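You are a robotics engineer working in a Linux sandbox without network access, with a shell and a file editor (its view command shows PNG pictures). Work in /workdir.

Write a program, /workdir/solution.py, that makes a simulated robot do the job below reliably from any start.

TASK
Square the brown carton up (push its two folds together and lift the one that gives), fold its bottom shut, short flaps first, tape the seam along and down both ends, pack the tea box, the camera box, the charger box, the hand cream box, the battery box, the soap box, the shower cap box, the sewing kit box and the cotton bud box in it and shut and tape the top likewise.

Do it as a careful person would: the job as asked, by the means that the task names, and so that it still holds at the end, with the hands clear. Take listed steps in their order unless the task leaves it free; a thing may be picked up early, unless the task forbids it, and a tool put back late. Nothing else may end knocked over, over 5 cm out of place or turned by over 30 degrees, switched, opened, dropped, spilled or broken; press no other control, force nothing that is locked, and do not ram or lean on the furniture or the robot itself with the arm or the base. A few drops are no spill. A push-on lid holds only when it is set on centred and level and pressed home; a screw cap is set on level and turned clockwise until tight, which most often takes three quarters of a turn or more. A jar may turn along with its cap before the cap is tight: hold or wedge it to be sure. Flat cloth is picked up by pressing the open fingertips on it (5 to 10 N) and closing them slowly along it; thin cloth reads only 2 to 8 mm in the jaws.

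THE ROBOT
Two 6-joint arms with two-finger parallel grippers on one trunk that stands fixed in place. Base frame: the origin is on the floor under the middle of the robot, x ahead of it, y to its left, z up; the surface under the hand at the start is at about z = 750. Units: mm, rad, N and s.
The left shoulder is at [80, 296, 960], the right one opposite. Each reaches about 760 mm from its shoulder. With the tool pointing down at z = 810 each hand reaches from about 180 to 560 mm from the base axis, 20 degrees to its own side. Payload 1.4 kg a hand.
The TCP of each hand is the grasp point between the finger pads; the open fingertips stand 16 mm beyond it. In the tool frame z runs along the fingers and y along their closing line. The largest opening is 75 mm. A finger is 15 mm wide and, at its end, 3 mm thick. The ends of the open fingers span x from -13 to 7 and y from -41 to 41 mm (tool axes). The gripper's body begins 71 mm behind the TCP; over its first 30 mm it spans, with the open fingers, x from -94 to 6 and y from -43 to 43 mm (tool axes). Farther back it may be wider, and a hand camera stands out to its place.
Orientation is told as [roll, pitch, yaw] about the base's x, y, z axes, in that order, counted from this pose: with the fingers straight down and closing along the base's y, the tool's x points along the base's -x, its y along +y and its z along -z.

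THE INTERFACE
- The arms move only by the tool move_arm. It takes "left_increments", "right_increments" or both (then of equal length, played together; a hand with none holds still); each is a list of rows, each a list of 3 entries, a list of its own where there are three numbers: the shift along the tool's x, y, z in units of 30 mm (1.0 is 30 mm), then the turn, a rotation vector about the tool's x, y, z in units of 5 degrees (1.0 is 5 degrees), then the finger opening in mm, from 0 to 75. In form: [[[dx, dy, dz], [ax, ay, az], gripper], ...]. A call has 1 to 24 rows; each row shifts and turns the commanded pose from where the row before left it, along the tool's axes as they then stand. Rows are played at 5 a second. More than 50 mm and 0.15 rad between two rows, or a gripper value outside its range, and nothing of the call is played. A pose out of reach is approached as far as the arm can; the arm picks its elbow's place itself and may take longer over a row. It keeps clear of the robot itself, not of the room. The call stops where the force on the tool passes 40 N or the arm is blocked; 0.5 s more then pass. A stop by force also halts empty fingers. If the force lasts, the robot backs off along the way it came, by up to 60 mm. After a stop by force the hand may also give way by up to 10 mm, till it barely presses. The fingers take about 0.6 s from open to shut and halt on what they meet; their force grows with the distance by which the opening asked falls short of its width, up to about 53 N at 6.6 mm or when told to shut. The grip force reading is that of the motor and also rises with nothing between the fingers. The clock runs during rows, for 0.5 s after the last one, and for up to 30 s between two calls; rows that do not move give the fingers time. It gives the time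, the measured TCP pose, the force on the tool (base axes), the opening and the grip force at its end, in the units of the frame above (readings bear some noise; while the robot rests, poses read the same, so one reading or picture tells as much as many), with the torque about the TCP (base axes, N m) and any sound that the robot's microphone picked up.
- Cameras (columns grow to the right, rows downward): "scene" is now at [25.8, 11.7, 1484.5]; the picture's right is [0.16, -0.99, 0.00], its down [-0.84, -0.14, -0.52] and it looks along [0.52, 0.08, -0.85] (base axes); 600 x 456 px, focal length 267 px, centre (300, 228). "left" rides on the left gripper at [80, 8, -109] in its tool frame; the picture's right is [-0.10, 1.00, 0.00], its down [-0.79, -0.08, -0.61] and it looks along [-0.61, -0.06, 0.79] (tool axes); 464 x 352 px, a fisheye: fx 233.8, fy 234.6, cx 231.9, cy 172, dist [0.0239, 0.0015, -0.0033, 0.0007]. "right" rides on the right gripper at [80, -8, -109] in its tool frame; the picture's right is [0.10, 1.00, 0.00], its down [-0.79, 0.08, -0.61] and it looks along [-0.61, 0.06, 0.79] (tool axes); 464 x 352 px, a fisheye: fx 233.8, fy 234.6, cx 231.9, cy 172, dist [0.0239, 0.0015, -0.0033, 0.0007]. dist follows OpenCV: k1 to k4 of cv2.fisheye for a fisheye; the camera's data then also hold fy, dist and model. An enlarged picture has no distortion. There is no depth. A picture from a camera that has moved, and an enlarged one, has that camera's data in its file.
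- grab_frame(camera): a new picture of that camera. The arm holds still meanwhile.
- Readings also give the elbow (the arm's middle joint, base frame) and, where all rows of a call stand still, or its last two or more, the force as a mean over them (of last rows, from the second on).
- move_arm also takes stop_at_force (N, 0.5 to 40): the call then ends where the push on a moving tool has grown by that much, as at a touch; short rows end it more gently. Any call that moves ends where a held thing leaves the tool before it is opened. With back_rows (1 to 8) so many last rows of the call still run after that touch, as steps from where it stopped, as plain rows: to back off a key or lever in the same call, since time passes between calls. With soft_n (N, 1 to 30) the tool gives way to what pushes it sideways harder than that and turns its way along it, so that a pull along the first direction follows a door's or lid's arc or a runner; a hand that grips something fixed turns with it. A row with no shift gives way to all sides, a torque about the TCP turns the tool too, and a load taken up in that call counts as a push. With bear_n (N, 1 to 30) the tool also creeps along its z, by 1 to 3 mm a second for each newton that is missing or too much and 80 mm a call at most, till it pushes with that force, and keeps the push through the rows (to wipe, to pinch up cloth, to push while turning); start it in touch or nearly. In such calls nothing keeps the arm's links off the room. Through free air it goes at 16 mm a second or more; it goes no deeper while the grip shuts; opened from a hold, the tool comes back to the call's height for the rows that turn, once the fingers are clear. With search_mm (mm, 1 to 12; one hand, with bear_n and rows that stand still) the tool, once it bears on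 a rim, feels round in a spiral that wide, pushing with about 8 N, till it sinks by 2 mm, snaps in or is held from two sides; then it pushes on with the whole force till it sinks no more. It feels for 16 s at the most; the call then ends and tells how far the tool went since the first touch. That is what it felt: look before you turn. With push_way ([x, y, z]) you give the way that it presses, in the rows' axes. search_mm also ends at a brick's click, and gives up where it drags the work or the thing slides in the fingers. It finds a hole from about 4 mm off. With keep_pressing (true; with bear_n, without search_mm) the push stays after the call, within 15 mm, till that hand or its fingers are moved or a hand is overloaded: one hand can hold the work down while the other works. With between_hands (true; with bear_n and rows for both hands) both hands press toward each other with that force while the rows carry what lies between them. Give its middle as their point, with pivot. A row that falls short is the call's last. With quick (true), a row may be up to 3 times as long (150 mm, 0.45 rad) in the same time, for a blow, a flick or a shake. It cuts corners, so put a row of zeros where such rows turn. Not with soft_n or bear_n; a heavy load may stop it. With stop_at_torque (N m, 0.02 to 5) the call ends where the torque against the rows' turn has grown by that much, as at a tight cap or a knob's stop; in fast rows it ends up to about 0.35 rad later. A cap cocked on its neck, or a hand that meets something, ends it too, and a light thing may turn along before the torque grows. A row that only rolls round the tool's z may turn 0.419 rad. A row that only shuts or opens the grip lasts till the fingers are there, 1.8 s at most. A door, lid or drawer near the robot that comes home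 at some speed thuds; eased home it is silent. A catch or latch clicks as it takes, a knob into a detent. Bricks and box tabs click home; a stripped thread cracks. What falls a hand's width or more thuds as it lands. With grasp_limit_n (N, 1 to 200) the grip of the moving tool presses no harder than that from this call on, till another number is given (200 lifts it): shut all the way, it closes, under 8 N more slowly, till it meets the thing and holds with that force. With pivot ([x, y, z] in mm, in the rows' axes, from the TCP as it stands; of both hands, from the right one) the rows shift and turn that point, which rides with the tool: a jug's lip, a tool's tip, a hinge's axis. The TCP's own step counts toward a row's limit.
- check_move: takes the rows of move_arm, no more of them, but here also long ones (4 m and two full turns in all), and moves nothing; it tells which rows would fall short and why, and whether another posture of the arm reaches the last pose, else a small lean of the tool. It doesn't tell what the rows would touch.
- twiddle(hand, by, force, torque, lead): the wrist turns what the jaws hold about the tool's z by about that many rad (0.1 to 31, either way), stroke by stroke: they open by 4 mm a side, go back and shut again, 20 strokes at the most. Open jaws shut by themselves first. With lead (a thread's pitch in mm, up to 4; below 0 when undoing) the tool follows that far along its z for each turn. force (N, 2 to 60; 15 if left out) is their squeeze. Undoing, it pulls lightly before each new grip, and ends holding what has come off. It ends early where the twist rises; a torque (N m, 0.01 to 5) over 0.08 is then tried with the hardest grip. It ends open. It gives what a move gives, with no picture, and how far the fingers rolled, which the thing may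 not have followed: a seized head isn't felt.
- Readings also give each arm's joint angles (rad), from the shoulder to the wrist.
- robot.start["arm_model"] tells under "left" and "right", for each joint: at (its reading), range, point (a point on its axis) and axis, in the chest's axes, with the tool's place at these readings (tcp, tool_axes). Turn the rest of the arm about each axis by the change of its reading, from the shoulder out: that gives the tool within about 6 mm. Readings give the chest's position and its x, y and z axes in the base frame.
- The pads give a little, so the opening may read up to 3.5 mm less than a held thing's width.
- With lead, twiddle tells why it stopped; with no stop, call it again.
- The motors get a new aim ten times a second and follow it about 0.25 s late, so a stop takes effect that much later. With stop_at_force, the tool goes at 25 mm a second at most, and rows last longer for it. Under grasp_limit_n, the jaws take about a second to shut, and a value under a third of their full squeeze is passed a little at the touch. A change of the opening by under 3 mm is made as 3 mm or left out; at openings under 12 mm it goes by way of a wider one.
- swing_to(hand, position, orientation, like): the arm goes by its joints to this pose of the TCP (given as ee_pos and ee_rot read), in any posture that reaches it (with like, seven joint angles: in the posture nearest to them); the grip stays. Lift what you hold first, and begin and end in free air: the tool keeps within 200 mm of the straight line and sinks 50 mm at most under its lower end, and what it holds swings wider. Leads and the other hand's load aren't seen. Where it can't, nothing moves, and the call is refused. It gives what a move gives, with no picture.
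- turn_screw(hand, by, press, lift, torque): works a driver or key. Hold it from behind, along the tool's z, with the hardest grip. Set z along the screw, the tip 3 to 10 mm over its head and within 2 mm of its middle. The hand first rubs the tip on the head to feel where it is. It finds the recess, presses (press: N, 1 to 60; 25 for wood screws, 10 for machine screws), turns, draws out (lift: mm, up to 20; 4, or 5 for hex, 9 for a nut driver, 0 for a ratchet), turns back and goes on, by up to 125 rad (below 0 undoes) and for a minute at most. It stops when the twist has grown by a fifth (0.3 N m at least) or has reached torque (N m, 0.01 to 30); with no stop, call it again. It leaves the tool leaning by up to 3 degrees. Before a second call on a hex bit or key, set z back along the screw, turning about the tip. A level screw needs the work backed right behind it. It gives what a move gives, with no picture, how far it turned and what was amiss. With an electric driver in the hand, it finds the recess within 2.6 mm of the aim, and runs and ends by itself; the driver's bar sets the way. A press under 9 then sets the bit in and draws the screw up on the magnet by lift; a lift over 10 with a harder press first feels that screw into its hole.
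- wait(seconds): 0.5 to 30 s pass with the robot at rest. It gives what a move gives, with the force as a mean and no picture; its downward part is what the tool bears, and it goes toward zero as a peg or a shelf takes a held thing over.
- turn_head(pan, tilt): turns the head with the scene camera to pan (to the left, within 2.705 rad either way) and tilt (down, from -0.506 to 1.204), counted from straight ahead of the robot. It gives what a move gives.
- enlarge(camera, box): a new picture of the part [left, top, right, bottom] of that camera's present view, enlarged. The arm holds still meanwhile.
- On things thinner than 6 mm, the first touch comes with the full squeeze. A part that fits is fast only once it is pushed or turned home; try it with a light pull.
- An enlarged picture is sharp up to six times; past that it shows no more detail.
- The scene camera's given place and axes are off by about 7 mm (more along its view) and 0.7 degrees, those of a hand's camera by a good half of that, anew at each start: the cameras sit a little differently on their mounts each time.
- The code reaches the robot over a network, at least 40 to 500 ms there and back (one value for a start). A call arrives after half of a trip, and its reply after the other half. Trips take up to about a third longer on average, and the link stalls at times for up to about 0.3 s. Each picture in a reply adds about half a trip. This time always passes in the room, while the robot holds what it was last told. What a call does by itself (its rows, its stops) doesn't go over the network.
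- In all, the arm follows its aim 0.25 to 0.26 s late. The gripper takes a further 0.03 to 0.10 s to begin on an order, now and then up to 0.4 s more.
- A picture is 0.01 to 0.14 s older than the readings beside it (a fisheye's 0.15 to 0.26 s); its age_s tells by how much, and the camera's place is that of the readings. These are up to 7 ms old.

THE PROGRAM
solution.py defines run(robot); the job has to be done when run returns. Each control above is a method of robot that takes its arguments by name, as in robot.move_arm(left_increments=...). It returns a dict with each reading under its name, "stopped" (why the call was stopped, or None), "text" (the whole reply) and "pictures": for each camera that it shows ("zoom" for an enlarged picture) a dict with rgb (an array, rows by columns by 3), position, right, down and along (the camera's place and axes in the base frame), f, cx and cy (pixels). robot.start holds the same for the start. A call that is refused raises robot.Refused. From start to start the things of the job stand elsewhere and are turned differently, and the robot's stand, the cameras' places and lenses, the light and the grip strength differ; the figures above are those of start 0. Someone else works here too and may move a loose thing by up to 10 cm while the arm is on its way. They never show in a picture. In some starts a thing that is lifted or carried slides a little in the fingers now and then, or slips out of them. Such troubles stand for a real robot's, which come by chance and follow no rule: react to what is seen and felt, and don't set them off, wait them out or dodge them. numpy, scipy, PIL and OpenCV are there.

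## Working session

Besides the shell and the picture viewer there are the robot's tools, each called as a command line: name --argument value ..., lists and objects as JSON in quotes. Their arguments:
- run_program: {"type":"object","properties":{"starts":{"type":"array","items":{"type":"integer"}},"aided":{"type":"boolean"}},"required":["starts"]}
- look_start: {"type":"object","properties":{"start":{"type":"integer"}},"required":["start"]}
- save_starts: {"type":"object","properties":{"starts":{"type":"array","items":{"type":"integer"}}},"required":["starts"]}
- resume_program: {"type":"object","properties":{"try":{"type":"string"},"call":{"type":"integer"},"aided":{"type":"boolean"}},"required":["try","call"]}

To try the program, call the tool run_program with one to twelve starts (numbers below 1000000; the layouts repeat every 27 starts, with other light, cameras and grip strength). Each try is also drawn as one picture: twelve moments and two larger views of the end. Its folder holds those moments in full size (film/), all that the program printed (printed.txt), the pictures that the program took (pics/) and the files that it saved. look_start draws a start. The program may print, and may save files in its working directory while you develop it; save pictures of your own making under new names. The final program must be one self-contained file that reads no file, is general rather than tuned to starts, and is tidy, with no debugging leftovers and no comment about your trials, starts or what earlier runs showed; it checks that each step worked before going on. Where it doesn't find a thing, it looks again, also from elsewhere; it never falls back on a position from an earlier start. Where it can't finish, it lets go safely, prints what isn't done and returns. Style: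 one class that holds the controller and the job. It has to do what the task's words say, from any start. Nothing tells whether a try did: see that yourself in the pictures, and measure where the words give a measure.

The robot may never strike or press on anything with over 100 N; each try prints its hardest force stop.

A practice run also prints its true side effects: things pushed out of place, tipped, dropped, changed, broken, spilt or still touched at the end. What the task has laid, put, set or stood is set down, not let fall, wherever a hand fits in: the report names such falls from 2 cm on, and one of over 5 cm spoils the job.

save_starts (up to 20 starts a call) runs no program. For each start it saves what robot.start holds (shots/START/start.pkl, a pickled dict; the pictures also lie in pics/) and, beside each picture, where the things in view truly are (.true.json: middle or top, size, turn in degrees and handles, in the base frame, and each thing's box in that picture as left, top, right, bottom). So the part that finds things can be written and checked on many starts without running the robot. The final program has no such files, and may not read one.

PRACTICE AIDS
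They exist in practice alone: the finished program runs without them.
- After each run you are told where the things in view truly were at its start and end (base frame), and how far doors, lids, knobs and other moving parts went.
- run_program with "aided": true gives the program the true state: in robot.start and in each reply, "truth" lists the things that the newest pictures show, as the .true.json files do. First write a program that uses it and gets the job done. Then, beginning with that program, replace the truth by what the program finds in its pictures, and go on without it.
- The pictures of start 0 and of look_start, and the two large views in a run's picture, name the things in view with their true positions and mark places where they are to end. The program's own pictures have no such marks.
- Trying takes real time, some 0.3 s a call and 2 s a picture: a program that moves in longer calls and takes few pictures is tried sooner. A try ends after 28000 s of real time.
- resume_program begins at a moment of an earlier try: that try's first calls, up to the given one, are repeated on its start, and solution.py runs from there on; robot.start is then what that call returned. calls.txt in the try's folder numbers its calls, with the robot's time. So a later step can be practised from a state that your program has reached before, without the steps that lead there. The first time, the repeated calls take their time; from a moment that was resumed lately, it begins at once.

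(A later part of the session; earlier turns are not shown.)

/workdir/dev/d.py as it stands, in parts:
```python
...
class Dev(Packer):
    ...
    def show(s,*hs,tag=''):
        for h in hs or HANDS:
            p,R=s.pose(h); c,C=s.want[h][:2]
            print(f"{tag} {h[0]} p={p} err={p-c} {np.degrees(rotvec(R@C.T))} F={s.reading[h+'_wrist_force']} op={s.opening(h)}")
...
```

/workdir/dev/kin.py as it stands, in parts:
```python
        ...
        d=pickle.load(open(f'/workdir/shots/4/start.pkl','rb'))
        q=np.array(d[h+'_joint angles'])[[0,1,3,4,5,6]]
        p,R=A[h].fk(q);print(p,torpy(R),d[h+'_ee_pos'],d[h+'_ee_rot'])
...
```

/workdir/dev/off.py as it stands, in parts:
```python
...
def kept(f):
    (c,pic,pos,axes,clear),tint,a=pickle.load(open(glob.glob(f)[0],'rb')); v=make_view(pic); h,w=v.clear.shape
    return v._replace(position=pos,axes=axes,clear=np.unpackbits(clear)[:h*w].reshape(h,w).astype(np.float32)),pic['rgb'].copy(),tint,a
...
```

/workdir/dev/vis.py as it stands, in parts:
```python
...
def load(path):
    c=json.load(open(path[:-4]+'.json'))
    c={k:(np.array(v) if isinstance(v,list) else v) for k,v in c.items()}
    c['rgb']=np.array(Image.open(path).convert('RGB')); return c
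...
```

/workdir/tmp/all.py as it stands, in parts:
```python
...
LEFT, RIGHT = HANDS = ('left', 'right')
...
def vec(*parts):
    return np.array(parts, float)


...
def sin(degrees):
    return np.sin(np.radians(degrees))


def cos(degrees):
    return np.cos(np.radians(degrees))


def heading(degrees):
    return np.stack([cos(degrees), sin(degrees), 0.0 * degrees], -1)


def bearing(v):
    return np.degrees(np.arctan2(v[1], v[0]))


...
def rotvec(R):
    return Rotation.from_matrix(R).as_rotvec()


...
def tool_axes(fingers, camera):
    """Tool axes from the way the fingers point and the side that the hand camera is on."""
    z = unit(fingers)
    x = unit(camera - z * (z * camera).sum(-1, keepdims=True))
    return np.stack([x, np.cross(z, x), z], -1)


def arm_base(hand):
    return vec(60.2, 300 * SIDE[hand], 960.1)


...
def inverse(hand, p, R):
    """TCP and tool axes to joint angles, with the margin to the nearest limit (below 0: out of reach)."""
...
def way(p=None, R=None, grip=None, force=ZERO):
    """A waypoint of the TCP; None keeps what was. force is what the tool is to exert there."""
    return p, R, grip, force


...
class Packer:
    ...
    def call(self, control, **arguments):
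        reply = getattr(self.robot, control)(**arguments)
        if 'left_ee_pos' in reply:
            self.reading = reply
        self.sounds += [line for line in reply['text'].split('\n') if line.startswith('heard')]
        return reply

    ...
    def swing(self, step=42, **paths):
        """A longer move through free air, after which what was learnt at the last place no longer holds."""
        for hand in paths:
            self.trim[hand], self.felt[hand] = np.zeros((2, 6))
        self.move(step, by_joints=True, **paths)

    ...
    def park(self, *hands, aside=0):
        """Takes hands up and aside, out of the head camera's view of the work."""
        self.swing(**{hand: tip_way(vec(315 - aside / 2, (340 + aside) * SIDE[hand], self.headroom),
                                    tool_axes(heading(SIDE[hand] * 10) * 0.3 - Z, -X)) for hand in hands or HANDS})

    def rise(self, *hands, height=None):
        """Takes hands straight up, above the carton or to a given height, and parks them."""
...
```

```bash
cd /workdir && cat dev/d.py dev/e1.py dev/drystub.py dry.py lg.sh dev/off.py dev/ed.py dr.sh
```

```text
import sys, pickle, glob, time, os
np.set_printoptions(precision=1,suppress=True,linewidth=200)
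class Dev(Packer):
    def __init__(s,robot,resume=None,old=None):
        s.T={}; s.n=0; s.cam=None
        Packer.__init__(s,robot)
        s.note(robot.start)
        if resume=='auto':
            import pickle
            key=(round(robot.start['t'],1),tuple(robot.start['left_ee_pos']),tuple(robot.start['right_ee_pos'])); resume=None
            if 'DRY' in globals(): f=DRYCK
            else: f=max((f for f in glob.glob(f'/workdir/runs/1*/ck_*_*.pkl')+glob.glob(f'/workdir/runs/2*/ck_*_*.pkl') if abs(float(f[:-4].split('_')[-1])-key[0])<2 and np.allclose(pickle.load(open(f,'rb'))['key'],key[1]+key[2],atol=2)),key=os.path.getmtime)
            s.__dict__.update(pickle.load(open(f,'rb'))); s.tr=0; s.n0=s.n
        if resume:
            s.__dict__.update(pickle.load(open(glob.glob(f'/workdir/runs/{resume[0]:03d}_*{resume[2] if len(resume)>2 else ""}/ck_{resume[1]}.pkl')[0],'rb')))
        if old:
            cmd,grip,mem,s.n,s.T=pickle.load(open(glob.glob(f'/workdir/runs/{old[0]:03d}_*/ck_{old[1]}.pkl')[0],'rb')); s.cam=mem.get('cam')
            s.sent={h:tuple(cmd[h][:2]) for h in HANDS}; s.want={h:way(*cmd[h][:2],grip[h]) for h in HANDS}
    def note(s,r):
        for t in r.get('truth') or []: s.T[t['name']]=t
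        if r.get('pictures'): s.lasttruth=r.get('truth') or []
        if 'scene' in r.get('pictures',{}): s.cam={k:v for k,v in r['pictures']['scene'].items() if k!='rgb'}
    def call(s,c,**a):
        r=Packer.call(s,c,**a); s.n+=1; s.note(r)
        if r.get('stopped'): print('STOP',s.n,r['stopped'][:110])
        for l in r['text'].split('\n'):
            if not l.startswith(('t:','left_','right_','chest','head pan','heard','left joints','right joints','stopped','stops so')) and c=='move_arm' and l.strip(): print('TEXT',s.n,l[:200])
        return r
    def ck(s,tag=''):
        s.key=(*s.reading['left_ee_pos'],*s.reading['right_ee_pos']); s.stage=tag
        pickle.dump({k:v for k,v in s.__dict__.items() if k not in('robot','reading','last')},open(f'ck_{s.n}_{round(s.reading["t"],1)}.pkl','wb')); print('--ck',s.n,tag,'t',s.reading['t'])
    def view_of(s,c,pic):
        v=Packer.view_of(s,c,pic); s.last=(c,pic,v.position,v.axes,np.packbits(v.clear>0)); return v
    def keep(s,kind,*a): pickle.dump((s.last,getattr(s,'table_tint',None),a),open(f'v_{s.n:04d}_{kind}.pkl','wb'))
    def report(s,g,box,seen,score):
        t=s.T.get(g.name+' box'); s.keep('box',g,box,seen,t)
        print(f"{s.n} {g.name[:5]} {g.hand[0]} {'grasp' if g.width else 'pull'} c={g.cost:.0f} pitch={np.degrees(np.arcsin(-g.R[2,2])):.0f} at={box.centre.round()} d={(seen.centre-box.centre).round()},{seen.yaw-box.yaw:.0f} sc={score:.1f}",t and f"true={(seen.centre-t['centre']).round()},{wrap(seen.yaw-t['yaw'],180):.0f} tilt={t.get('tilt')}")
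    def report_carton(s,st,x,f,a,o):
        out=''; tr=None
        if s.reading.get('truth') or s.T:
            s.T={t['name']:t for t in s.lasttruth}|{k:v for k,v in s.T.items() if 'carton' not in k}
            if any('carton' in k for k in s.T):
                oo,R,sh,n=s.tcarton(); c=oo+R@vec(85*cos(sh),0,86*sin(sh)); ax=R[:,2]@(Z if st[0] else heading(f[3]))
                tr=(c,bearing(R[:,0])+90,sh if ax>0 else 180-sh); out=f'err={(f[:2]-c[:2]).round()} {f[3]-tr[1]:.1f} sh{f[4]-tr[2]:.0f}'
        s.keep('carton',st,x,f,tr); print(f'{s.n} carton',*f[[0,1,3,4,5,6,7,8] if sum(abs(f[5:]))>2 else [0,1,3,4]].round().astype(int),f'in={a:.2f} ar={o:.2f}',out,end=''); s.ang2()
    def calibrate(s,sv):
        print('sightings',[len(sv[h][0]) for h in HANDS],[bool(sv[h][1].any()) for h in HANDS]); Packer.calibrate(s,sv)
        print('cal',*[np.degrees(s.offset[h]) for h in HANDS],*s.mount.values())
        if s.T: print('world',np.mean([b.centre-s.T[n+' box']['centre'] for n,b in s.boxes.items() if n+' box' in s.T],0))
    def brief(s,h=None):
        if h:
            e=s.pose(h)[0]-s.want[h][0]
            if norm(e)>3.5: print('    err',sys._getframe(1).f_code.co_name,e.round(),'op',s.opening(h))
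            return
        for h in HANDS:
            p,R=s.pose(h); c,C=s.want[h][:2]; d=p+R@s.contact[h]-s.origin; e=p+R@s.contact[h]-c-C@s.contact[h]; A=np.c_[s.u,s.v,Z]
            if abs(d@s.u)<260: print(f'{h[0]} tip={(d@A).round()} err={(e@A).round()} op={s.opening(h)}',end=' ')
        print()
    def show(s,*hs,tag=''):
        for h in hs or HANDS:
            p,R=s.pose(h); c,C=s.want[h][:2]
            print(f"{tag} {h[0]} p={p} err={p-c} {np.degrees(rotvec(R@C.T))} F={s.reading[h+'_wrist_force']} op={s.opening(h)}")
    def pic(s,c='scene'): return s.call('grab_frame',camera=c)['pictures'][c]
    def zo(s,P,w=130):
        from vis import proj
        if s.cam is None: s.pic()
        u=np.clip(proj(s.cam,P),[w,w*.76],[600-w,456-w*.76]); s.T={k:v for k,v in s.T.items() if 'carton' not in k}
        s.call('enlarge',camera='scene',box=[int(b) for b in(u[0]-w,u[1]-w*.76,u[0]+w,u[1]+w*.76)]); s.ang()
    def ang(s):
        print('   ',{''.join(w[0] for w in n.replace('brown carton ','').replace('back','Back').split()):round(t['now']) for n,t in sorted(s.T.items()) if 'now' in t}, [s.T['brown carton'][k] for k in('centre','yaw','tilt')] if 'brown carton' in s.T else None,[x[7:] for x in s.sounds]); s.sounds=[]

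    # ---- truth in place of vision
    def fresh(s,P=None,w=150):
        s.T={k:v for k,v in s.T.items() if 'carton' not in k}
        if P is None: s.pic()
        else:
            from vis import proj
            if s.cam is None: s.pic()
            u=np.clip(proj(s.cam,P),[w,w*.76],[600-w,456-w*.76]); s.call('enlarge',camera='scene',box=[int(b) for b in(u[0]-w,u[1]-w*.76,u[0]+w,u[1]+w*.76)])
    def tcarton(s):
        """front wall centre, axes (u, toward top flaps, inward), shear"""
        T={k.replace('brown carton','').strip():t for k,t in s.T.items() if 'carton' in k}
        def res(x):
            R=Rotation.from_rotvec(x[3:6]).as_matrix(); t=vec(cos(x[6]*50),0,sin(x[6]*50)); A=vec(-120,0,2); B=vec(120,0,2); n=vec(t[2],0,-t[0])
            W={'front':ZERO,'right':B+85*t+1.8*n,'left':A+85*t-1.8*n,'back':(A+B)/2+170*t+vec(0,0,1.8+6*cos(x[6]*50)**8)}; out=[]; w=lambda p:x[:3]*100+R@p
            for k,e in T.items():
                p=k.split()
                if k=='': out.append(w(ZERO)-e['centre'])
                elif k=='inside': out.append(w(vec(0,-45,86))-e['top'])
                elif p[1]=='wall':
                    out+=[w(W[p[0]])-e['centre'],.7*(w({'right':B,'left':A+170*t,'back':B+170*t}[p[0]])-e['pivot'])]
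                else: out.append(w(W[p[0]]+Y*(1 if p[1]=='top' else -1)*(46.6 if p[0] in('left','right') else 51))-e['pivot'])
                if 'axis' in e:
                    d={'wall':Y,'front':X,'back':X,'left':t,'right':t}['wall' if p[1]=='wall' else p[0]]; out.append(60*np.cross(R@d,e['axis']))
                if 'yaw' in e: out.append([60*sin(bearing(R[:,0])-e['yaw'])])
                if k.endswith('wall') and 'now' in e: out.append([3*(x[6]*50-(180-e['now'] if p[0]=='back' else e['now']))])
            return np.concatenate(out)
        best=min((least_squares(res,np.r_[4.5,-1,8.5,rotvec(turn(Z,-90)@turn(X,-a)),b]) for a,b in((0,.04),(0,1.5),(90,1.7),(180,1.8),(270,1.8))),key=lambda r:r.cost); x=best.x
        return x[:3]*100,Rotation.from_rotvec(x[3:6]).as_matrix(),x[6]*50,len(T)
    def where(s,P=None,w=150,tag=''):
        s.fresh(P,w); o,R,sh,n=s.tcarton(); c=o+R@vec(85*cos(sh),0,86*sin(sh))
        print(f'  {tag} mid=%d,%d,%d'%tuple(c),f'y{bearing(R[:,0])+90:.0f} phi{np.degrees(np.arctan2(-R[2,1],R[2,2]))%360:.0f} r{np.degrees(R[2,0]):.0f} sh{sh:.0f}',end=''); s.ang2(); return o,R,sh,c
    def ang2(s):
        print('',*[''.join(w[0] for w in n.replace('brown carton ','').replace('back','Back').split()[:2])+str(round(t['now'])) for n,t in sorted(s.T.items()) if 'now' in t and 'flap' in n and abs(t['now'])>3],*[x[7:] for x in s.sounds]); s.sounds=[]
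    def report_gun(s,p,yaw,m):
        t={t['name']:t for t in s.lasttruth}.get('blue tape gun') if getattr(s,'lasttruth',0) else None
        s.keep('gun',[p+ring(r,np.arange(0,361,10))@turn(Z,-yaw) for r in(37.5,55)]+[p+np.array([[-108,-11,15],[12,-11,15],[12,11,15],[-108,11,15],[-108,-11,15]])@turn(Z,-yaw)])
        print(s.n,'gun',p[:2].round(),round(yaw),f'm={m:.2f}',t and f"err={(p-t['handles'][0]-48*heading(t['yaw']))[:2].round()} {yaw-t['yaw']:.0f} tilt={t['tilt']}")
    def note_(s,tag):
        if getattr(s,'quiet',0): return
        o=s.where(s.origin if s.origin[2]>800 else None,130,tag=f'{s.n} {tag}')
        if s.origin[2]>800 and tag not in('turning','near','squeezed') and norm((o[3]-s.origin)[:2])>45: raise RuntimeError('carton moved')
    def troller(s):
        if not s.T or s.quiet: return
        s.T.pop('blue tape gun',0); s.pic(); s.T.get('blue tape gun') or s.pic('right')
        if 'blue tape gun' not in s.T: return
        t=s.T['blue tape gun']; d=vec(*t['centre'])-t['handles'][0]
        p,R=s.pose(RIGHT); n=unit(R[:,2]-unit(d)*(unit(d)@R[:,2])); e=unit(d); f=np.cross(n,e)
        ang=np.degrees(np.arctan2(17.7,93.7)); a=e*cos(ang)+f*sin(ang); b=e*sin(ang)-f*cos(ang)
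        r=vec(*t['centre'])+141*a-50*b; A=np.c_[s.u,s.v,Z]
        print('  roller true',(r-s.origin)@A,'read',(p+R@s.contact[RIGHT]-s.origin)@A); return r,p+R@ROLLER
    def report_roller(s,x,m):
        p,R=s.pose(RIGHT); s.keep('gun',[p+(x+12*heading(np.arange(0,361,10))-26*Z)@R.T]); print(s.n,'roller',x-ROLLER,'m=%.2f'%m,'seen',(p+R@x-s.origin)@np.c_[s.u,s.v,Z]); s.troller()
    def lays_tape(s,*a):
        t=s.tr; s.tr=0; r=Packer.lays_tape(s,*a); s.tr=t; print(s.n,'lays',r,*[x[7:] for x in s.sounds],end=' '); s.sounds=[]; s.brief(); return r
    def report_packed(s):
        if not s.T: return
        s.zoom(s.origin,150); A=np.c_[s.u,s.v,Z]
        print('  in:',*['%s %d,%d,%d y%d t%d'%(t['name'][:4],*(vec(*t['centre'])-s.origin)@A+(0,0,91.6),wrap(t['yaw']-s.yaw+90,180),t.get('tilt',0)) for t in s.lasttruth if t['name'].endswith(' box') and t['name'][:-4] not in s.boxes],*[x[7:] for x in s.sounds],sep=' | '); s.sounds=[]
    def force(s,h):
        q=inverse(h,*s.read_pose(h))[0]; d=inverse(h,*s.sent[h])[0]-q
        J=np.stack([give(h,q[None],e[None],s.contact[h])[0] for e in np.eye(3)],1)
        F=np.linalg.lstsq(J/LAG[:,None],d/LAG,rcond=None)[0]; A=np.c_[s.u,s.v,Z]
        print('   ',h[0],'defl',np.degrees(d),'F',F@A,'read',vec(*s.reading[h+'_wrist_force'])@A)
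    def trace(s,on=True,pics=()):
        """print the tips after every move"""
        s.tr=on
    def move(s,*a,**k):
        Packer.move(s,*a,**k)
        if getattr(s,'tr',0):
            f=sys._getframe(1)
            if f.f_code.co_name=='swing': f=f.f_back
            A=np.c_[s.u,s.v,Z]; o=f'{s.n} {f.f_code.co_name[:9]}'
            for h in HANDS:
                if h in k:
                    p,R=s.pose(h); c,C=s.want[h][:2]; d=p+R@s.contact[h]-s.origin; e=p+R@s.contact[h]-c-C@s.contact[h]
                    o+=' %s %d,%d,%d e%d,%d,%d F%d,%d,%d o%.0f'%(h[0].upper(),*(d@A).round(),*(e@A).round(),*(vec(*s.reading[h+'_wrist_force'])@A).round(),s.opening(h))
            print(o,*[x[7:] for x in s.sounds]); s.sounds=[]
            if s.tr==2: s.where(s.origin,130)

def stages(robot,steps,stop=None,trace=(),quiet=()):
    """runs the named steps, from the checkpoint that this try was resumed at"""
    s=Dev(robot,'auto' if robot.start['t']>0 or 'DRYCK' in globals() else None); names=[n for n,_ in steps]
    for n,f in steps[names.index(s.stage)+1 if hasattr(s,'stage') else 0:]:
        s.tr=((n in trace)+2*(n+'!' in trace))*('DRY' not in globals()); s.quiet=n in quiet; f(s); s.ck(n)
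        if n==stop: break
def lying(s):
    for h in HANDS: s.limit_grip(h,200)
    Dev.moved=1; s.open_carton()
def stand(s): s.stand_up(BOTTOM_PLACE[0]-(12,12,0),8); s.adjust(*BOTTOM_PLACE,(0,0,0,0))
def tape(s): s.take_gun(); s.start_tape(); print('finish',s.finish_tape()); s.put_gun()
def upright(s): s.stand_up(*PACKING_PLACE); s.adjust(*PACKING_PLACE,(0,0,0,0))
def moved(s): s.unsplay(); s.carry(*TOP_PLACE); s.adjust(*TOP_PLACE,(0,0,0,0))
def home(s): s.shift_gun(*s.gun_home); s.park()
STEPS=[('stock',Dev.take_stock),('gun',Dev.set_gun_aside),('cleared',Dev.clear_work_area),('lying',lying),('stand',stand),('creased',Dev.crease_short_flaps),
 ('short',Dev.fold_short_flaps),('long',Dev.fold_long_flaps),('taped',tape),('over',Dev.turn_over),('upright',upright),('splayed',Dev.splay),('packed',Dev.pack),
 ('moved',moved),('creased2',Dev.crease_short_flaps),('short2',Dev.fold_short_flaps),('long2',Dev.fold_long_flaps),('taped2',tape),('home',home)]
def run(robot): stages(robot,STEPS,None,trace=('moved','creased2'),quiet=('stand',))
GUN={0:(457,-390,3),1:(395,-482,2),2:(495,-535,19),3:(423,-468,-17),5:(425,-492,5),6:(472,-444,9),7:(377,-342,-19)}.get(S,(FLAT[0]-40,FLAT[1]-400,0))
_sg=D.see_gun
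def sg(s,side):
    g=s.gun or (vec(*GUN[:2],780)+48*heading(GUN[2]),GUN[2]); G['find_gun']=lambda v:(*g,1); _sg(s,side)
D.see_gun=sg; D.holds_gun=lambda s:True
_fc=G['fit_carton']
def fc2(v,b,st,x,sp):
    x,i,a=_fc(v,b,st,x,sp)
    if st==(True,False) and 20<x[4]<60: x[4]=72; x[1]+=20
    return x,i,a
G['fit_carton']=fc2

_sf=D.set_frame; _sc=D.see_carton
def sc(s,st,g,sp):
    _sc(s,st,g,sp); o=s.origin+(85*cos(s.shear)*s.u if st[0] else 0); s.model=[vec(*o[:2],TABLE,s.yaw,s.shear,*s.folds),st]
D.see_carton=sc
def wrapm(name,before=None,after=None):
    f=getattr(D,name,None)
    def g(s,*a,**k):
        if before: before(s,*a,**k)
        r=f(s,*a,**k)
        if after: after(s,*a,**k)
        return r
    if f: setattr(D,name,g)
def none(s,*a,**k): s.model=None
for n in('square_up','stand_up','lay_down','drag','carry'): wrapm(n,none)
def nt(s,tag):
    F={'splayed':{5:-38,6:-38},'right':{6:90},'left':{5:90},'back 43':{8:37},'back 76':{8:76},'back flat':{8:90},'front':{7:45}}.get(tag,{})
    for i,v in F.items() if s.model else (): s.model[0][i]=v
D.note_=nt
def shut(s,*a): s.model[0][5:]=90
wrapm('take_gun',shut)
G['find_roller']=lambda *a:(ROLLER,1)
def lt(s,*p): s.move(8,right=list(p)); return True
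D.lays_tape=lt
"""kinematic dry run of the loader's files (no physics): finds unreachable poses"""
import sys,os,re,pickle,json,glob,types,numpy as np
sys.path.insert(0,'/workdir/dev'); os.makedirs('/workdir/tmp/dry',exist_ok=True); os.chdir('/workdir/tmp/dry')
sys.modules['exp']=types.ModuleType('exp'); G=sys.modules['exp'].__dict__
os.system('cd /workdir; cat src/*.py > tmp/all.py')
for f in re.search(r'in "(.*)"\.split',open('/workdir/solution.py').read()).group(1).split(): exec(compile(open('/workdir/'+f).read(),f,'exec'),G)
from exp import *
S=int(sys.argv[1]) if len(sys.argv)>1 else 1; G['DRY']=True
T={t['name']:t for f in glob.glob(f'/workdir/shots/{S}/pics/*.true.json') for t in json.load(open(f))['things']}
FLAT=[(375,-38,12),(470,-60,0),(500,-131,7),(456,-123,-12),(325,-192,-43),(520,-110,0),(481,-19,15),(377,15,-3),(442,-74,-10),(420,-10,0),(524,-111,-17),(410,-70,4),(389,-138,-5),(466,-101,4)][S]
class R:
    start=pickle.load(open(f'/workdir/shots/{S}/start.pkl','rb'))
    def __getattr__(s,n): return lambda **k: dict(s.start,stopped=None,text='',truth=[],pictures=dict(s.start['pictures'],zoom=s.start['pictures']['scene']))
D=Dev; rp=D.read_pose; D.read_pose=lambda s,h: s.sent[h] if hasattr(s,'sent') else rp(s,h)
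ps=D.pose; D.pose=lambda s,h: s.want[h][:2] if hasattr(s,'want') else ps(s,h)
D.show=D.ang=D.ang2=D.ck=D.settle=D.where=D.note_=D.report_roller=D.report_packed=D.touch=D.troller=D.calibrate=D.report=D.report_carton=D.report_gun=D.brief=D.check=lambda *a,**k:None
D.holds=D.pinches=lambda *a:True
D.find_boxes=lambda s,names:{n:s.boxes.get(n) or Block(vec(*T[n+' box']['centre']),T[n+' box']['yaw'],vec(*BOXES[n])/2) for n in names if n+' box' in T}
G['fit_box']=lambda v,b,*a:(b._replace(centre=v.position+(b.centre-v.position)/RANGE),2)
def lk(s,c):
    v=make_view(R.start['pictures'][c])
    if c=='scene': return v
    p,Q=s.pose(c); return v._replace(position=p+Q@[80,0,-109])
D.look=lk; D.zoom=lambda s,*a:s.look('scene')
D.sightings=lambda s,v:{}
def fc(v,b,st,x,sp):
    x=x.copy()
    if st==(True,False) and x[4]<5 and not hasattr(D,'moved'): x[:2]=vec(*FLAT[:2])+85*heading(FLAT[2]-90)[:2]; x[3]=FLAT[2]
    return x,1,0
G['fit_carton']=fc
pu=D.pull
def pull(s,g):
    pu(s,g); b=s.boxes[g.name]; o=(b.centre-arm_base(g.hand))*(1,1,0); s.boxes[g.name]=b._replace(centre=b.centre-unit(o)*np.clip(norm(o)-650,35,70))
D.pull=pull
D.report=lambda s,g,*a:print(f"{g.name[:3]}:{g.hand[0]}{'' if g.width else 'P'}{g.cost:.0f}",end=' ')
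if os.path.exists('/workdir/dev/drystub.py'): exec(open('/workdir/dev/drystub.py').read())
pl=D.play; seen=set()
def say(*a):
    if a[:3] not in seen: seen.add(a[:3]); print(' ',*a)
def caller():
    f=sys._getframe(2)
    while f.f_code.co_name in('move','swing','loose_way','g','park','rise','<dictcomp>','<listcomp>'): f=f.f_back
    return f.f_code.co_name,f.f_lineno
def play(s,rows,*a,**k):
    for h in rows:
        q=np.array([r[0] for r in rows[h]]); p,R=forward(h,q); m=inverse(h,p,R)[1]; c=p+R@[88,0,-118]
        if m.min()<.02: say('tight',*caller(),h,round(m.min(),2),p[m.argmin()].round(),np.degrees(q[m.argmin()]).round())
        b=(c[:,0]<182)&(c[:,2]<900)
        if b.any(): say('body',*caller(),h,c[b][0].round())
        f=sys._getframe(1); names=[]
        while f: names.append(f.f_code.co_name); f=f.f_back
        if getattr(s,'model',None) is not None:
            import geo
            P=carton_panels(s.model[0][None],s.model[1])[0]; hp=geo.hand_points(rows[h][-1][1]); worst=(99,)
            sw=-SIDE[h]*np.degrees(q[:,0]); e=arm_base(h)+heading(sw)*(20+UPPER*np.sin(q[:,1:2]))+Z*UPPER*np.cos(q[:,1:2]); fo=q[:,1:2]+q[:,2:3]-CRANK; w=e+FORE*(heading(sw)*np.sin(fo)+Z*np.cos(fo))
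            parts={n:p[:,None]+v[::3]@R.transpose(0,2,1) for n,v in hp.items() if 'swing' in names or n not in('tip','finger')}; parts['fore']=np.stack([e+t*(w-e) for t in np.linspace(0,1,9)],1)
            for n,v in parts.items():
                for i,pan in enumerate(P):
                    d=geo.dist(v.reshape(-1,3),(pan[0],pan[1]-pan[0],pan[3]-pan[0]))-35*(n=='fore')
                    worst=min(worst,(round(d),n,'lrfb'[i//3]+('wall','flap','end')[i%3]))
            if worst[0]<(14 if 'swing' in names else 5): say('near',*caller(),h,*worst)
    return pl(s,rows,*a,**k)
D.play=play
wr=within_reach
def wr2(h,P,R,*a,**k):
    Q=wr(h,P,R,*a,**k); d=np.degrees(rotvec(R.T@Q))
    if np.linalg.norm(d)>13: say('lean',*caller(),h,d.round())
    return Q
G['within_reach']=wr2
run(R()); print('dry ok')
#!/bin/sh
# lg.sh [from stage] [grep -v pattern] [max lines]: logs of the last run, after the named checkpoint
cd /workdir; n=$(ls runs | tail -1 | cut -d_ -f1)
for d in runs/${RUN:-$n}_*; do echo "== $d"; (if [ -n "$1" ] && grep -q "^--ck.* $1 " $d/log.txt; then sed -n "/^--ck.* $1 /,\$p" $d/log.txt; else cat $d/log.txt; fi) | grep -v "^  File\|^    .*[(~^]\|^Traceback\|${2:-zzzz}" | cut -c1-150 | tail -${3:-70}; done
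import sys,os,json,glob,pickle,time,types,numpy as np
sys.path.insert(0,'/workdir/dev'); os.chdir('/workdir'); os.system('cat src/*.py > tmp/all.py')
sys.modules['exp']=types.ModuleType('exp'); exec(compile(open('tmp/all.py').read(),'tmp/all.py','exec'),sys.modules['exp'].__dict__)
from exp import *
np.set_printoptions(precision=1,suppress=True,linewidth=200)
def kept(f):
    (c,pic,pos,axes,clear),tint,a=pickle.load(open(glob.glob(f)[0],'rb')); v=make_view(pic); h,w=v.clear.shape
    return v._replace(position=pos,axes=axes,clear=np.unpackbits(clear)[:h*w].reshape(h,w).astype(np.float32)),pic['rgb'].copy(),tint,a
def poly(im,v,l,col): cv2.polylines(im,[(np.clip(project(v,l),-2000,2000)*16).astype(np.int32)],False,col,1,cv2.LINE_AA,4)
def drawbox(im,v,b,col=(0,255,0)):
    for e in EDGES:
        e=e.copy(); k=np.flatnonzero(e[3].round(3)==0)[0]; e[:,k]/=.8; poly(im,v,b.centre+(e*b.half)@turn(Z,-b.yaw),col)
def drawc(im,v,x,st,col=(0,255,0)):
    P=carton_panels(x[None],st)[0]; L=SEGMENTS@P.reshape(48,3)
    for l in L[unhidden(v.position,L,P).all(1)]: poly(im,v,l,col)
def tile(ims,c=3,S=1):
    ims=[cv2.resize(i,(int(600*S),int(456*S))) for i in ims]; ims+=[ims[0]*0]*(-len(ims)%c); cv2.imwrite('tmp/a.png',np.vstack([np.hstack(ims[i:i+c]) for i in range(0,len(ims),c)])[...,::-1])
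def showv(fs,c=3,S=.8):
    ims=[]
    for f in fs:
        v,im,tt,a=kept(f); k=glob.glob(f)[0]; im[v.clear<1]=im[v.clear<1]*.7+[40,0,0]
        if k.endswith('box.pkl'):
            drawbox(im,v,a[2])
            if a[3]: drawbox(im,v,Block(vec(*a[3]['centre']),a[3]['yaw'],a[1].half),(255,0,255))
        elif k.endswith('carton.pkl'): drawc(im,v,a[2],a[0])
        elif k.endswith('gun.pkl'):
            for l in a[0]: poly(im,v,l,(0,255,0))
        cv2.putText(im,k.split('/')[-2][4:]+k.split('/')[-1][1:6],(3,15),0,.5,(255,255,0)); ims.append(im)
    tile(ims,c,S)
if __name__=='__main__': showv([f'runs/{sys.argv[1]}*{a.split(":")[0]}/v_{int(a.split(":")[1]):04d}_*' for a in sys.argv[2:]])
def sub(f,a,b,n=1):
    f='/workdir/'+f; s=open(f).read(); assert a in s,(f,a); open(f,'w').write(s.replace(a,b) if n==0 else s.replace(a,b,n))
def method(f,name,text):
    """replace a function or method (up to the next def/section at its indent)"""
    import re
    f='/workdir/'+f; s=open(f).read(); m=re.search(r'^( *)(@staticmethod\n *)?def '+name+r'\(',s,re.M); assert m,(f,name); ind=m[1]
    e=re.search(r'\n\n+(?= {0,%d}\S)'%len(ind),s[m.end():]); 
    pos=m.end()
    while e and len(re.match(r' *',s[pos+e.end():])[0])>len(ind): pos+=e.end(); e=re.search(r'\n\n+(?= {0,%d}\S)'%len(ind),s[pos:])
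    end=pos+e.start() if e else len(s.rstrip('\n'))
    text=text.strip('\n'); open(f,'w').write(s[:m.start()]+text+s[end:] if text else s[:m.start()]+s[end:].lstrip('\n'))
#!/bin/sh
for i in "$@"; do (echo "== $i $(python3 dry.py $i 2>&1 | grep -o "[a-z]\{3\}:[lr]P\?[0-9]*\|finish\|dry ok\|^Runtime.*\|^[A-Z][a-zA-Z]*Error.*\|near put_in.*\|near aim.*\|near p[iu].*\|tight.*" | grep -v "tight swivel\|tight fold_long" | tr '\n' ' ')"); done
```

```bash
cd /workdir && sed -n '/^--ck.* splayed /,$p' runs/111_start0/log.txt | cut -c1-210 | head -70; cat dev/mk.sh solution.py; ls runs/111_start0 | head -20
```

```text
--ck 324 splayed t 556.2
330 carton 415 -22 1 90 -35 -33 3 -1 in=0.97 ar=0.00 err=[-5. -1.] 1.4 sh-2 lt-36 rt-37
333 tea l grasp c=17 pitch=89 at=[412. 462. 773.] d=[-5.  4. -3.],0 sc=2.6 true=[-5.  5. -3.],-0 tilt=90
    err pick [3. 1. 4.] op 74.7
340 carton 415 -22 1 90 -35 -33 3 0 in=0.97 ar=0.00 err=[-5. -1.] 1.3 sh-2 lt-36 rt-37
l tip=[-40.  29. -60.] err=[-2.  1.  0.] op=60.5 
  in: | tea  -59,32,22 y-1 t90
352 camer l grasp c=0 pitch=75 at=[321. 442. 773.] d=[-3.  2. -1.],-0 sc=1.7 true=[-3.  5. -0.],-0 tilt=0
365 camer l grasp c=0 pitch=89 at=[306. 412. 772.] d=[-0. -1. -3.],0 sc=1.8 true=[-5.  6. -3.],-0 tilt=0
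    err pick [5. 2. 4.] op 72.2
    err pick [4. 1. 3.] op 49.5
373 carton 415 -22 1 90 -35 -33 4 0 in=0.92 ar=0.00 err=[-5. -1.] 1.3 sh-2 lt-36 rt-37
l tip=[-39. -37. -59.] err=[-1. -2.  3.] op=49.5 
  in: | tea  -60,38,22 y1 t90 | came -57,-34,22 y1 t0
387 soap l grasp c=2 pitch=58 at=[644. 229. 762.] d=[-1.  4.  1.],0 sc=1.3 true=[-4.  2.  1.],-0 tilt=0
    err pick [-3.  2. -4.] op 43.7
    err put [ 3. -1.  9.] op 43.7
401 soap l grasp c=10 pitch=58 at=[626. 204. 762.] d=[ 3. -1.  0.],0 sc=1.2 true=[-3.  4.  0.],1 tilt=0
    err pick [-1. -0. -4.] op 43.7
    err put [2. 0. 3.] op 43.7
414 soap l grasp c=18 pitch=58 at=[626. 204. 762.] d=[ 1. -1. -2.],-1 sc=1.3 true=[-5.  5. -2.],-0 tilt=0
    err put [ 4. -0.  7.] op 43.7
428 soap l grasp c=26 pitch=58 at=[626. 204. 762.] d=[ 4. -2. -1.],0 sc=1.2 true=[-4.  4. -1.],-0 tilt=0
    err pick [-2.  0. -4.] op 43.7
    err put [ 4. -0.  6.] op 43.7
441 sewin l grasp c=0 pitch=75 at=[493. 290. 760.] d=[-3. -1. -5.],1 sc=2.4 true=[-4. -1. -5.],-1 tilt=0
    err pick [ 3. -1.  6.] op 62.8
    err pick [ 2. -1.  4.] op 38.9
    err put [-1.  1. 12.] op 39.1
TEXT 455 left hand out of reach, approached as far as the arm can: row 1 (row 1: the arm can't take that pose from this posture; short by 0.0 mm and 0.07 rad)
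459 soap l grasp c=34 pitch=58 at=[626. 204. 762.] d=[ 4. -1. -1.],-2 sc=1.2 true=[-4.  4. -1.],-1 tilt=0
    err pick [-2.  1. -6.] op 65.9
    err pick [ 2.  1. -5.] op 43.7
476 hand  l grasp c=0 pitch=75 at=[348. 266. 768.] d=[-2. -1. -2.],-0 sc=1.7 true=[-4.  0. -2.],-1 tilt=0
    err pick [19. -2. -3.] op 56.9
    err pick [18. -2. -4.] op 34.9
    err put [-7.  5. -6.] op 35.3
493 hand  l grasp c=8 pitch=75 at=[578. 284. 768.] d=[12. -6. -5.],-0 sc=1.0 true=[ 23. -22.  -5.],-1 tilt=0
    err pick [-4. -1. 22.] op 58.3
509 soap l grasp c=42 pitch=58 at=[628. 201. 762.] d=[-0.  5. -0.],-1 sc=1.1 true=[-3.  4. -0.],-1 tilt=0
    err pick [-4.  1. -6.] op 66.1
    err pick [-1.  2. -6.] op 43.7
526 soap l grasp c=50 pitch=58 at=[626. 204. 762.] d=[ 3.  2. -2.],-0 sc=1.2 true=[-2.  3. -2.],-1 tilt=0
    err pick [-2.  1. -5.] op 65.9
    err pick [ 3.  0. -5.] op 43.7
Traceback (most recent call last):
  File "solution.py", line 14, in run
    _G['run'](robot)
    ~~~~~~~~~^^^^^^^
  File "dev/e1.py", line 12, in run
  File "dev/d.py", line 155, in stages
  File "tmp/all.py", line 1698, in pack
RuntimeError: cannot pack the charger box
#!/bin/sh
# loader for development runs: the program is the given files, run in order
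cat > /workdir/solution.py <<EOT
import sys, traceback
sys.path.insert(0, '/workdir/dev')
_log = open('log.txt', 'w', buffering=1)
import types
sys.modules['exp'] = types.ModuleType('exp'); _G = sys.modules['exp'].__dict__
for _f in "$*".split():
    _src = open('/workdir/' + _f).read()
    open('src_' + _f.split('/')[-1], 'w').write(_src)
    exec(compile(_src, _f, 'exec'), _G)
def run(robot):
    out = sys.stdout
    sys.stdout = _log
    try:
        _G['run'](robot)
    except Exception:
        traceback.print_exc(file=_log); print(traceback.format_exc()[-120:], file=out)
    sys.stdout = out
EOT
import sys, traceback
sys.path.insert(0, '/workdir/dev')
_log = open('log.txt', 'w', buffering=1)
import types
sys.modules['exp'] = types.ModuleType('exp'); _G = sys.modules['exp'].__dict__
for _f in "tmp/all.py dev/d.py dev/e1.py".split():
    _src = open('/workdir/' + _f).read()
    open('src_' + _f.split('/')[-1], 'w').write(_src)
    exec(compile(_src, _f, 'exec'), _G)
def run(robot):
    out = sys.stdout
    sys.stdout = _log
    try:
        _G['run'](robot)
    except Exception:
        traceback.print_exc(file=_log); print(traceback.format_exc()[-120:], file=out)
    sys.stdout = out
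calls.txt
ck_137_209.8.pkl
ck_159_254.7.pkl
ck_168_279.5.pkl
ck_185_312.2.pkl
ck_195_327.4.pkl
ck_226_379.7.pkl
ck_272_467.0.pkl
ck_27_41.0.pkl
ck_305_519.7.pkl
ck_318_545.5.pkl
ck_324_556.2.pkl
ck_41_62.9.pkl
film
film.png
log.txt
pics
printed.txt
solution.py
src_all.py
```

```bash
cd /workdir && sed -n '454,457p;474,484p' runs/111_start0/calls.txt | cut -c1-260; grep -h "^TEXT" runs/1[01]*/log.txt | sed 's/^TEXT [0-9]* //; s/row [0-9]*/row/g; s/[0-9.]* mm and [0-9.]* rad//' | sort | uniq -c | sort -rn | head; grep -h "^TEXT" runs/111*/log.txt | cut -c1-200
```

```text
454 737.3 s move_arm
455 738.8 s move_arm
456 740.4 s move_arm
457 742.8 s move_arm
474 765.4 s move_arm
475 766.4 s move_arm
476 766.5 s grab_frame
477 767.5 s move_arm
478 768.3 s move_arm
479 769.1 s move_arm
480 769.9 s move_arm
481 771.3 s move_arm
482 774.3 s move_arm
483 775.7 s move_arm
484 778.7 s move_arm
     23 left hand out of reach, approached as far as the arm can: row (row: the arm would meet the robot's body; short by )
      6 right hand out of reach, approached as far as the arm can: row (row: the arm would meet the other arm; short by )
      2 the right forearm leant on something, up to 9 N
      2 the right forearm leant on something, up to 8 N
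      1 the right forearm leant on something, up to 6 N
      1 the right forearm leant on something, up to 5 N
      1 the right forearm leant on something, up to 4 N
      1 the left forearm leant on something, up to 7 N
      1 the left forearm leant on something, up to 6 N
      1 the left forearm leant on something, up to 4 N
TEXT 258 the left forearm leant on something, up to 6 N
TEXT 455 left hand out of reach, approached as far as the arm can: row 1 (row 1: the arm can't take that pose from this posture; short by 0.0 mm and 0.07 rad)
TEXT 333 left hand out of reach, approached as far as the arm can: row 4 (row 4: the arm would meet the robot's body; short by 20.0 mm and 0.052 rad)
TEXT 334 left hand out of reach, approached as far as the arm can: row 1 (row 1: the arm would meet the robot's body; short by 41.0 mm and 0.122 rad)
TEXT 67 left hand out of reach, approached as far as the arm can: row 1 (row 1: the arm would meet the robot's body; short by 5.0 mm and 0.017 rad)
TEXT 68 left hand out of reach, approached as far as the arm can: row 1 (row 1: the arm would meet the robot's body; short by 9.0 mm and 0.035 rad)
TEXT 69 left hand out of reach, approached as far as the arm can: row 1 (row 1: the arm would meet the robot's body; short by 9.0 mm and 0.035 rad)
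TEXT 70 left hand out of reach, approached as far as the arm can: row 1 (row 1: the arm would meet the robot's body; short by 8.0 mm and 0.017 rad)
TEXT 71 left hand out of reach, approached as far as the arm can: row 1 (row 1: the arm would meet the robot's body; short by 14.0 mm and 0.017 rad)
TEXT 72 left hand out of reach, approached as far as the arm can: row 1 (row 1: the arm would meet the robot's body; short by 19.0 mm and 0.017 rad)
TEXT 73 left hand out of reach, approached as far as the arm can: row 1 (row 1: the arm would meet the robot's body; short by 19.0 mm and 0.017 rad)
TEXT 74 left hand out of reach, approached as far as the arm can: row 1 (row 1: the arm would meet the robot's body; short by 15.0 mm and 0.035 rad)
TEXT 75 left hand out of reach, approached as far as the arm can: row 1 (row 1: the arm would meet the robot's body; short by 17.0 mm and 0.017 rad)
TEXT 76 left hand out of reach, approached as far as the arm can: row 1 (row 1: the arm would meet the robot's body; short by 19.0 mm and 0.017 rad)
```

```bash
cd /workdir && cat > tmp/q.py <<'E'
import sys; sys.path.insert(0,'/workdir/dev')
from off import *
for n in (441,459,476,493):
    v,im,tt,a=kept(f'runs/111_start0/v_{n:04d}_*'); g=a[0]; q,m=inverse(g.hand,g.p,g.R); print(n,g.name,g.p,np.degrees(q),m,g.R[:,0],g.R[:,2],a[2].centre,a[3]['centre'])
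for r,ns in (('111_start7',range(60,78)),('111_start1',range(325,335))):
  for n in ns:
    if glob.glob(f'runs/{r}/v_{n:04d}_box*'):
        v,im,tt,a=kept(f'runs/{r}/v_{n:04d}_*'); g=a[0]; q,m=inverse(g.hand,g.p,g.R); print(n,g.name,g.p,np.degrees(q),m,g.R[:,0],g.R[:,2])
E
python3 tmp/q.py; sed -n '/^--ck.* gun /,/^--ck.* cleared/p' runs/111_start7/log.txt | cut -c1-150 | grep -v TEXT; grep -B3 -h "meet the robot's body" runs/10*/log.txt runs/110*/log.txt | cut -c1-170 | head -40
```

```text
441 sewing kit [493.9 292.4 772. ] [   0.9   48.2   83.6   52.6   75.6 -106.9] 0.19297148819680832 [ 0.3  0.9 -0.3] [-0.1 -0.2 -1. ] [490.6 289.5 755.2] [495.0, 290.0, 760.0]
459 soap [621.3 204.8 771.6] [ 9.6 59.  67.4 21.6 90.  -0. ] 0.5552852419384606 [-0.8  0.1 -0.5] [ 0.5 -0.1 -0.8] [630.2 203.  760.9] [634.0, 199.0, 762.0]
476 hand cream [346.8 268.  778. ] [  6.3  19.  132.5  18.7  78.6 -49. ] 0.7406110222991589 [-0.5  0.8 -0.3] [ 0.1 -0.2 -1. ] [346.4 265.1 766. ] [350.0, 265.0, 768.0]
493 hand cream [575.9 282.9 778. ] [ 1.9 62.4 55.2 49.4 97.5 29.3] 0.3338308540531835 [-0.9 -0.5 -0.3] [ 0.2  0.1 -1. ] [590.4 277.6 763.1] [567.0, 300.0, 768.0]
60 soap [462.1 196.8 772. ] [ 15.6  34.8 110.3  12.   97.5  17.1] 1.1285851005893743 [-0.9 -0.  -0.4] [ 0.4  0.  -0.9]
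--ck 41 gun t 67.9
46 charg l grasp c=0 pitch=75 at=[322. 196. 767.] d=[3. 2. 3.],-2 sc=1.3 true=[8. 0. 3.],-1 tilt=0
    err put [3. 1. 7.] op 47.4
60 soap l grasp c=1 pitch=66 at=[466. 197. 762.] d=[3. 2. 4.],0 sc=1.2 true=[ 9. -0.  4.],0 tilt=0
    err put [-4.  2. 18.] op 43.8
80 batte l grasp c=2 pitch=58 at=[584.  -2. 764.] d=[9. 3. 6.],0 sc=2.0 true=[16. -0.  6.],-0 tilt=0
    err pick [ 0. -4.  1.] op 44.8
    err put [ 2. -0.  5.] op 44.8
96 cotto l grasp c=2 pitch=58 at=[585. 160. 761.] d=[6. 3. 4.],-0 sc=1.6 true=[12.  1.  4.],-1 tilt=0
    err pick [-4. -0.  0.] op 63.7
    err put [ 5.  2. 10.] op 39.0
115 showe r grasp c=11 pitch=52 at=[ 610. -106.  762.] d=[-2. -1.  0.],1 sc=1.5 true=[ 3. -3.  0.],0 tilt=0
    err put [1. 2. 3.] op 55.0
131 showe l grasp c=12 pitch=75 at=[468. -16. 774.] d=[ 6.  6. 11.],0 sc=1.9 true=[ 9.  3. 11.],0 tilt=2
    err put [ 7.  1. 14.] op 41.0
--ck 145 cleared t 226.6
right hand would fall short: row 13, 14, 15, 16, 17, 18, 19, 20, 21, 22, 23 (row 13: the arm would meet the robot's body; short by 6.0 mm and 0.0 rad; no clear posture re
right hand would fall short: row 10, 11, 12, 13, 14, 15, 16, 17, 18, 19 (row 10: the arm would meet the robot's body; short by 7.0 mm and 0.0 rad; no clear posture reache
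--
    err put [ 0.  0. 13.] op 47.0
60 soap l grasp c=1 pitch=66 at=[466. 197. 762.] d=[3. 1. 4.],0 sc=1.3 true=[ 9. -0.  4.],-0 tilt=0
    err pick [-3.  1. -3.] op 43.8
TEXT 66 left hand out of reach, approached as far as the arm can: row 3 (row 3: the arm would meet the robot's body; short by 4.0 mm and 0.0 rad)
TEXT 67 left hand out of reach, approached as far as the arm can: row 1 (row 1: the arm would meet the robot's body; short by 8.0 mm and 0.017 rad)
TEXT 68 left hand out of reach, approached as far as the arm can: row 1 (row 1: the arm would meet the robot's body; short by 7.0 mm and 0.035 rad)
TEXT 69 left hand out of reach, approached as far as the arm can: row 1 (row 1: the arm would meet the robot's body; short by 7.0 mm and 0.035 rad)
TEXT 70 left hand out of reach, approached as far as the arm can: row 1 (row 1: the arm would meet the robot's body; short by 8.0 mm and 0.017 rad)
TEXT 71 left hand out of reach, approached as far as the arm can: row 1 (row 1: the arm would meet the robot's body; short by 14.0 mm and 0.017 rad)
TEXT 72 left hand out of reach, approached as far as the arm can: row 1 (row 1: the arm would meet the robot's body; short by 19.0 mm and 0.017 rad)
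    err put [-3.  2. 19.] op 43.8
TEXT 73 left hand out of reach, approached as far as the arm can: row 1 (row 1: the arm would meet the robot's body; short by 18.0 mm and 0.017 rad)
TEXT 74 left hand out of reach, approached as far as the arm can: row 1 (row 1: the arm would meet the robot's body; short by 14.0 mm and 0.035 rad)
TEXT 75 left hand out of reach, approached as far as the arm can: row 1 (row 1: the arm would meet the robot's body; short by 17.0 mm and 0.017 rad)
TEXT 76 left hand out of reach, approached as far as the arm can: row 1 (row 1: the arm would meet the robot's body; short by 19.0 mm and 0.017 rad)
```

```bash
cd /workdir && cat > dev/e2.py <<'E'
def run(robot):
    s=Dev(robot); s.rise()
    def eul(R): return Rotation.from_matrix(R@np.diag([-1.,1,-1])).as_euler('xyz').tolist()
    for h in HANDS:
        s.show(h,tag='before'); t=s.reading['t']
        r=s.call('swing_to',hand=h,position=s.sent[h][0].tolist(),orientation=eul(s.sent[h][1]),like=s.reading[h+'_joint angles']); s.show(h,tag='after'); print(s.reading['t']-t)
    s.swing(left=way(vec(420,260,880),tool_axes(-Z+.3*X,-X))); s.show(LEFT,tag='moved')
    s.park(LEFT); s.show(LEFT,tag='parked')
    robot.move_arm(left_increments=[[[.3,0,0],[0,0,1],75]])
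    s.swing(left=way(vec(420,260,880),tool_axes(-Z+.3*X,-X))); s.show(LEFT,tag='desync'); h=LEFT
    r=s.call('swing_to',hand=h,position=s.sent[h][0].tolist(),orientation=eul(s.sent[h][1]),like=s.reading[h+'_joint angles']); s.show(h,tag='resync')
    s.park(LEFT); s.show(LEFT,tag='parked')
    s.swing(left=way(vec(400,300,850),tool_axes(-Z+.3*X,-X)))
    rnd=np.random.default_rng(0); D=[]
    for k in range(260):
        while 1:
            p=vec(rnd.uniform(240,370),rnd.uniform(150,560),775); pitch=rnd.uniform(42,95); az=bearing(p-arm_base(LEFT))+rnd.uniform(-75,75)
            R=tool_axes(heading(az)*cos(pitch)-Z*sin(pitch),-heading(az))
            if inverse(LEFT,p,R)[1]>.06: break
        a,A=s.sent[LEFT]
        r=robot.check_move(left_increments=[[(A.T@(p-a)/30).tolist(),(np.degrees(rotvec(A.T@R))/5).tolist(),60]])
        D.append((p,R,r['text']))
    pickle.dump(D,open('D.pkl','wb')); print(Counter(re.sub(r'[\d.]+','',d[2])[:110] for d in D))
E
dev/mk.sh tmp/all.py dev/d.py dev/e2.py; cat src/*.py > tmp/all.py; python3 -c "
import pickle;print([k for k in pickle.load(open('shots/1/start.pkl','rb'))])"
```

```text
['stopped', 'text', 't', 'left_ee_pos', 'left_ee_rot', 'left_wrist_force', 'left_wrist_torque', 'left_opening', 'left_gripper_force', 'left_joint angles', 'left_elbow', 'right_ee_pos', 'right_ee_rot', 'right_wrist_force', 'right_wrist_torque', 'right_opening', 'right_gripper_force', 'right_joint angles', 'right_elbow', 'chest position', 'chest axes', 'head pan, tilt', 'pictures', 'arm_model']
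```

run_program --starts '[1]' --aided true

```text
start 1: the program ran to its end; ended at 32 s after 271 calls; force stops 0; side effects: none; picture: runs/112_start1/film.png
truly, at the start (base frame, mm): brown carton middle [470.0, -60.0, 752.0], turned -90.0 degrees; tea box middle [409.0, 318.0, 773.0], turned -147.0 degrees; brown carton inside top [425.0, -60.0, 838.0], turned -90.0 degrees; camera box middle [517.0, 304.0, 772.0], turned 94.0 degrees; charger box middle [616.0, 211.0, 767.0], turned -134.0 degrees; hand cream box middle [540.0, 130.0, 768.0], turned -87.0 degrees; battery box middle [711.0, -104.0, 764.0], turned -3.0 degrees; soap box middle [449.0, 214.0, 762.0], turned 11.0 degrees; shower cap box middle [713.0, 95.0, 762.0], turned -14.0 degrees; sewing kit box middle [340.0, 221.0, 760.0], turned 140.0 degrees; cotton bud box middle [660.0, -239.0, 761.0], turned 65.0 degrees; blue tape gun middle [488.0, -461.0, 779.0], turned 2.0 degrees; brown carton back bottom flap middle [376.0, -230.0, 762.0], turned to 0.0 degrees (shut 90.0, open 0.0); brown carton left bottom flap middle [380.0, -25.0, 759.0], turned to 0.0 degrees (shut 90.0, open 0.0); brown carton left wall middle [470.0, -25.0, 759.0], turned to 2.0 degrees (shut 90.0, open 0.0); brown carton front bottom flap middle [376.0, -60.0, 752.0], turned to 0.0 degrees (shut 90.0, open 0.0)
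truly, at the end (base frame, mm): brown carton middle [470.0, -60.0, 752.0], turned -90.0 degrees; tea box middle [409.0, 318.0, 773.0], turned -147.0 degrees; brown carton inside top [425.0, -60.0, 838.0], turned -90.0 degrees; camera box middle [517.0, 304.0, 772.0], turned 94.0 degrees; charger box middle [616.0, 211.0, 767.0], turned -134.0 degrees; hand cream box middle [540.0, 130.0, 768.0], turned -87.0 degrees; battery box middle [711.0, -104.0, 764.0], turned -3.0 degrees; soap box middle [449.0, 214.0, 762.0], turned 11.0 degrees; shower cap box middle [713.0, 95.0, 762.0], turned -14.0 degrees; sewing kit box middle [340.0, 221.0, 760.0], turned 140.0 degrees; cotton bud box middle [660.0, -239.0, 761.0], turned 65.0 degrees; brown carton back bottom flap middle [376.0, -230.0, 762.0], turned to 0.0 degrees (shut 90.0, open 0.0); brown carton left bottom flap middle [380.0, -25.0, 759.0], turned to 0.0 degrees (shut 90.0, open 0.0); brown carton back wall middle [470.0, -230.0, 762.0], turned to 178.0 degrees (shut 90.0, open 0.0); brown carton left wall middle [470.0, -25.0, 759.0], turned to 2.0 degrees (shut 90.0, open 0.0); blue tape gun middle [488.0, -461.0, 779.0], turned 2.0 degrees
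truly, parts that move: brown carton back bottom flap turns from 90 (shut) to 0 (open) degrees: 0 at the start, 0 to 0 on the way, 0 at the end; brown carton left bottom flap turns from 90 (shut) to 0 (open) degrees: 0 at the start, 0 to 0 on the way, 0 at the end; brown carton left wall turns from 90 (shut) to 0 (open) degrees: 2 at the start, 2 to 2 on the way, 2 at the end; brown carton front bottom flap turns from 90 (shut) to 0 (open) degrees: 0 at the start, 0 to 0 on the way, 0 at the end; brown carton back wall turns from 90 (shut) to 0 (open) degrees: 178 at the start, 178 to 178 on the way, 178 at the end; brown carton back top flap turns from 90 (shut) to 0 (open) degrees: 0 at the start, 0 to 0 on the way, 0 at the end; brown carton left top flap turns from 90 (shut) to 0 (open) degrees: 0 at the start, 0 to 0 on the way, 0 at the end
```

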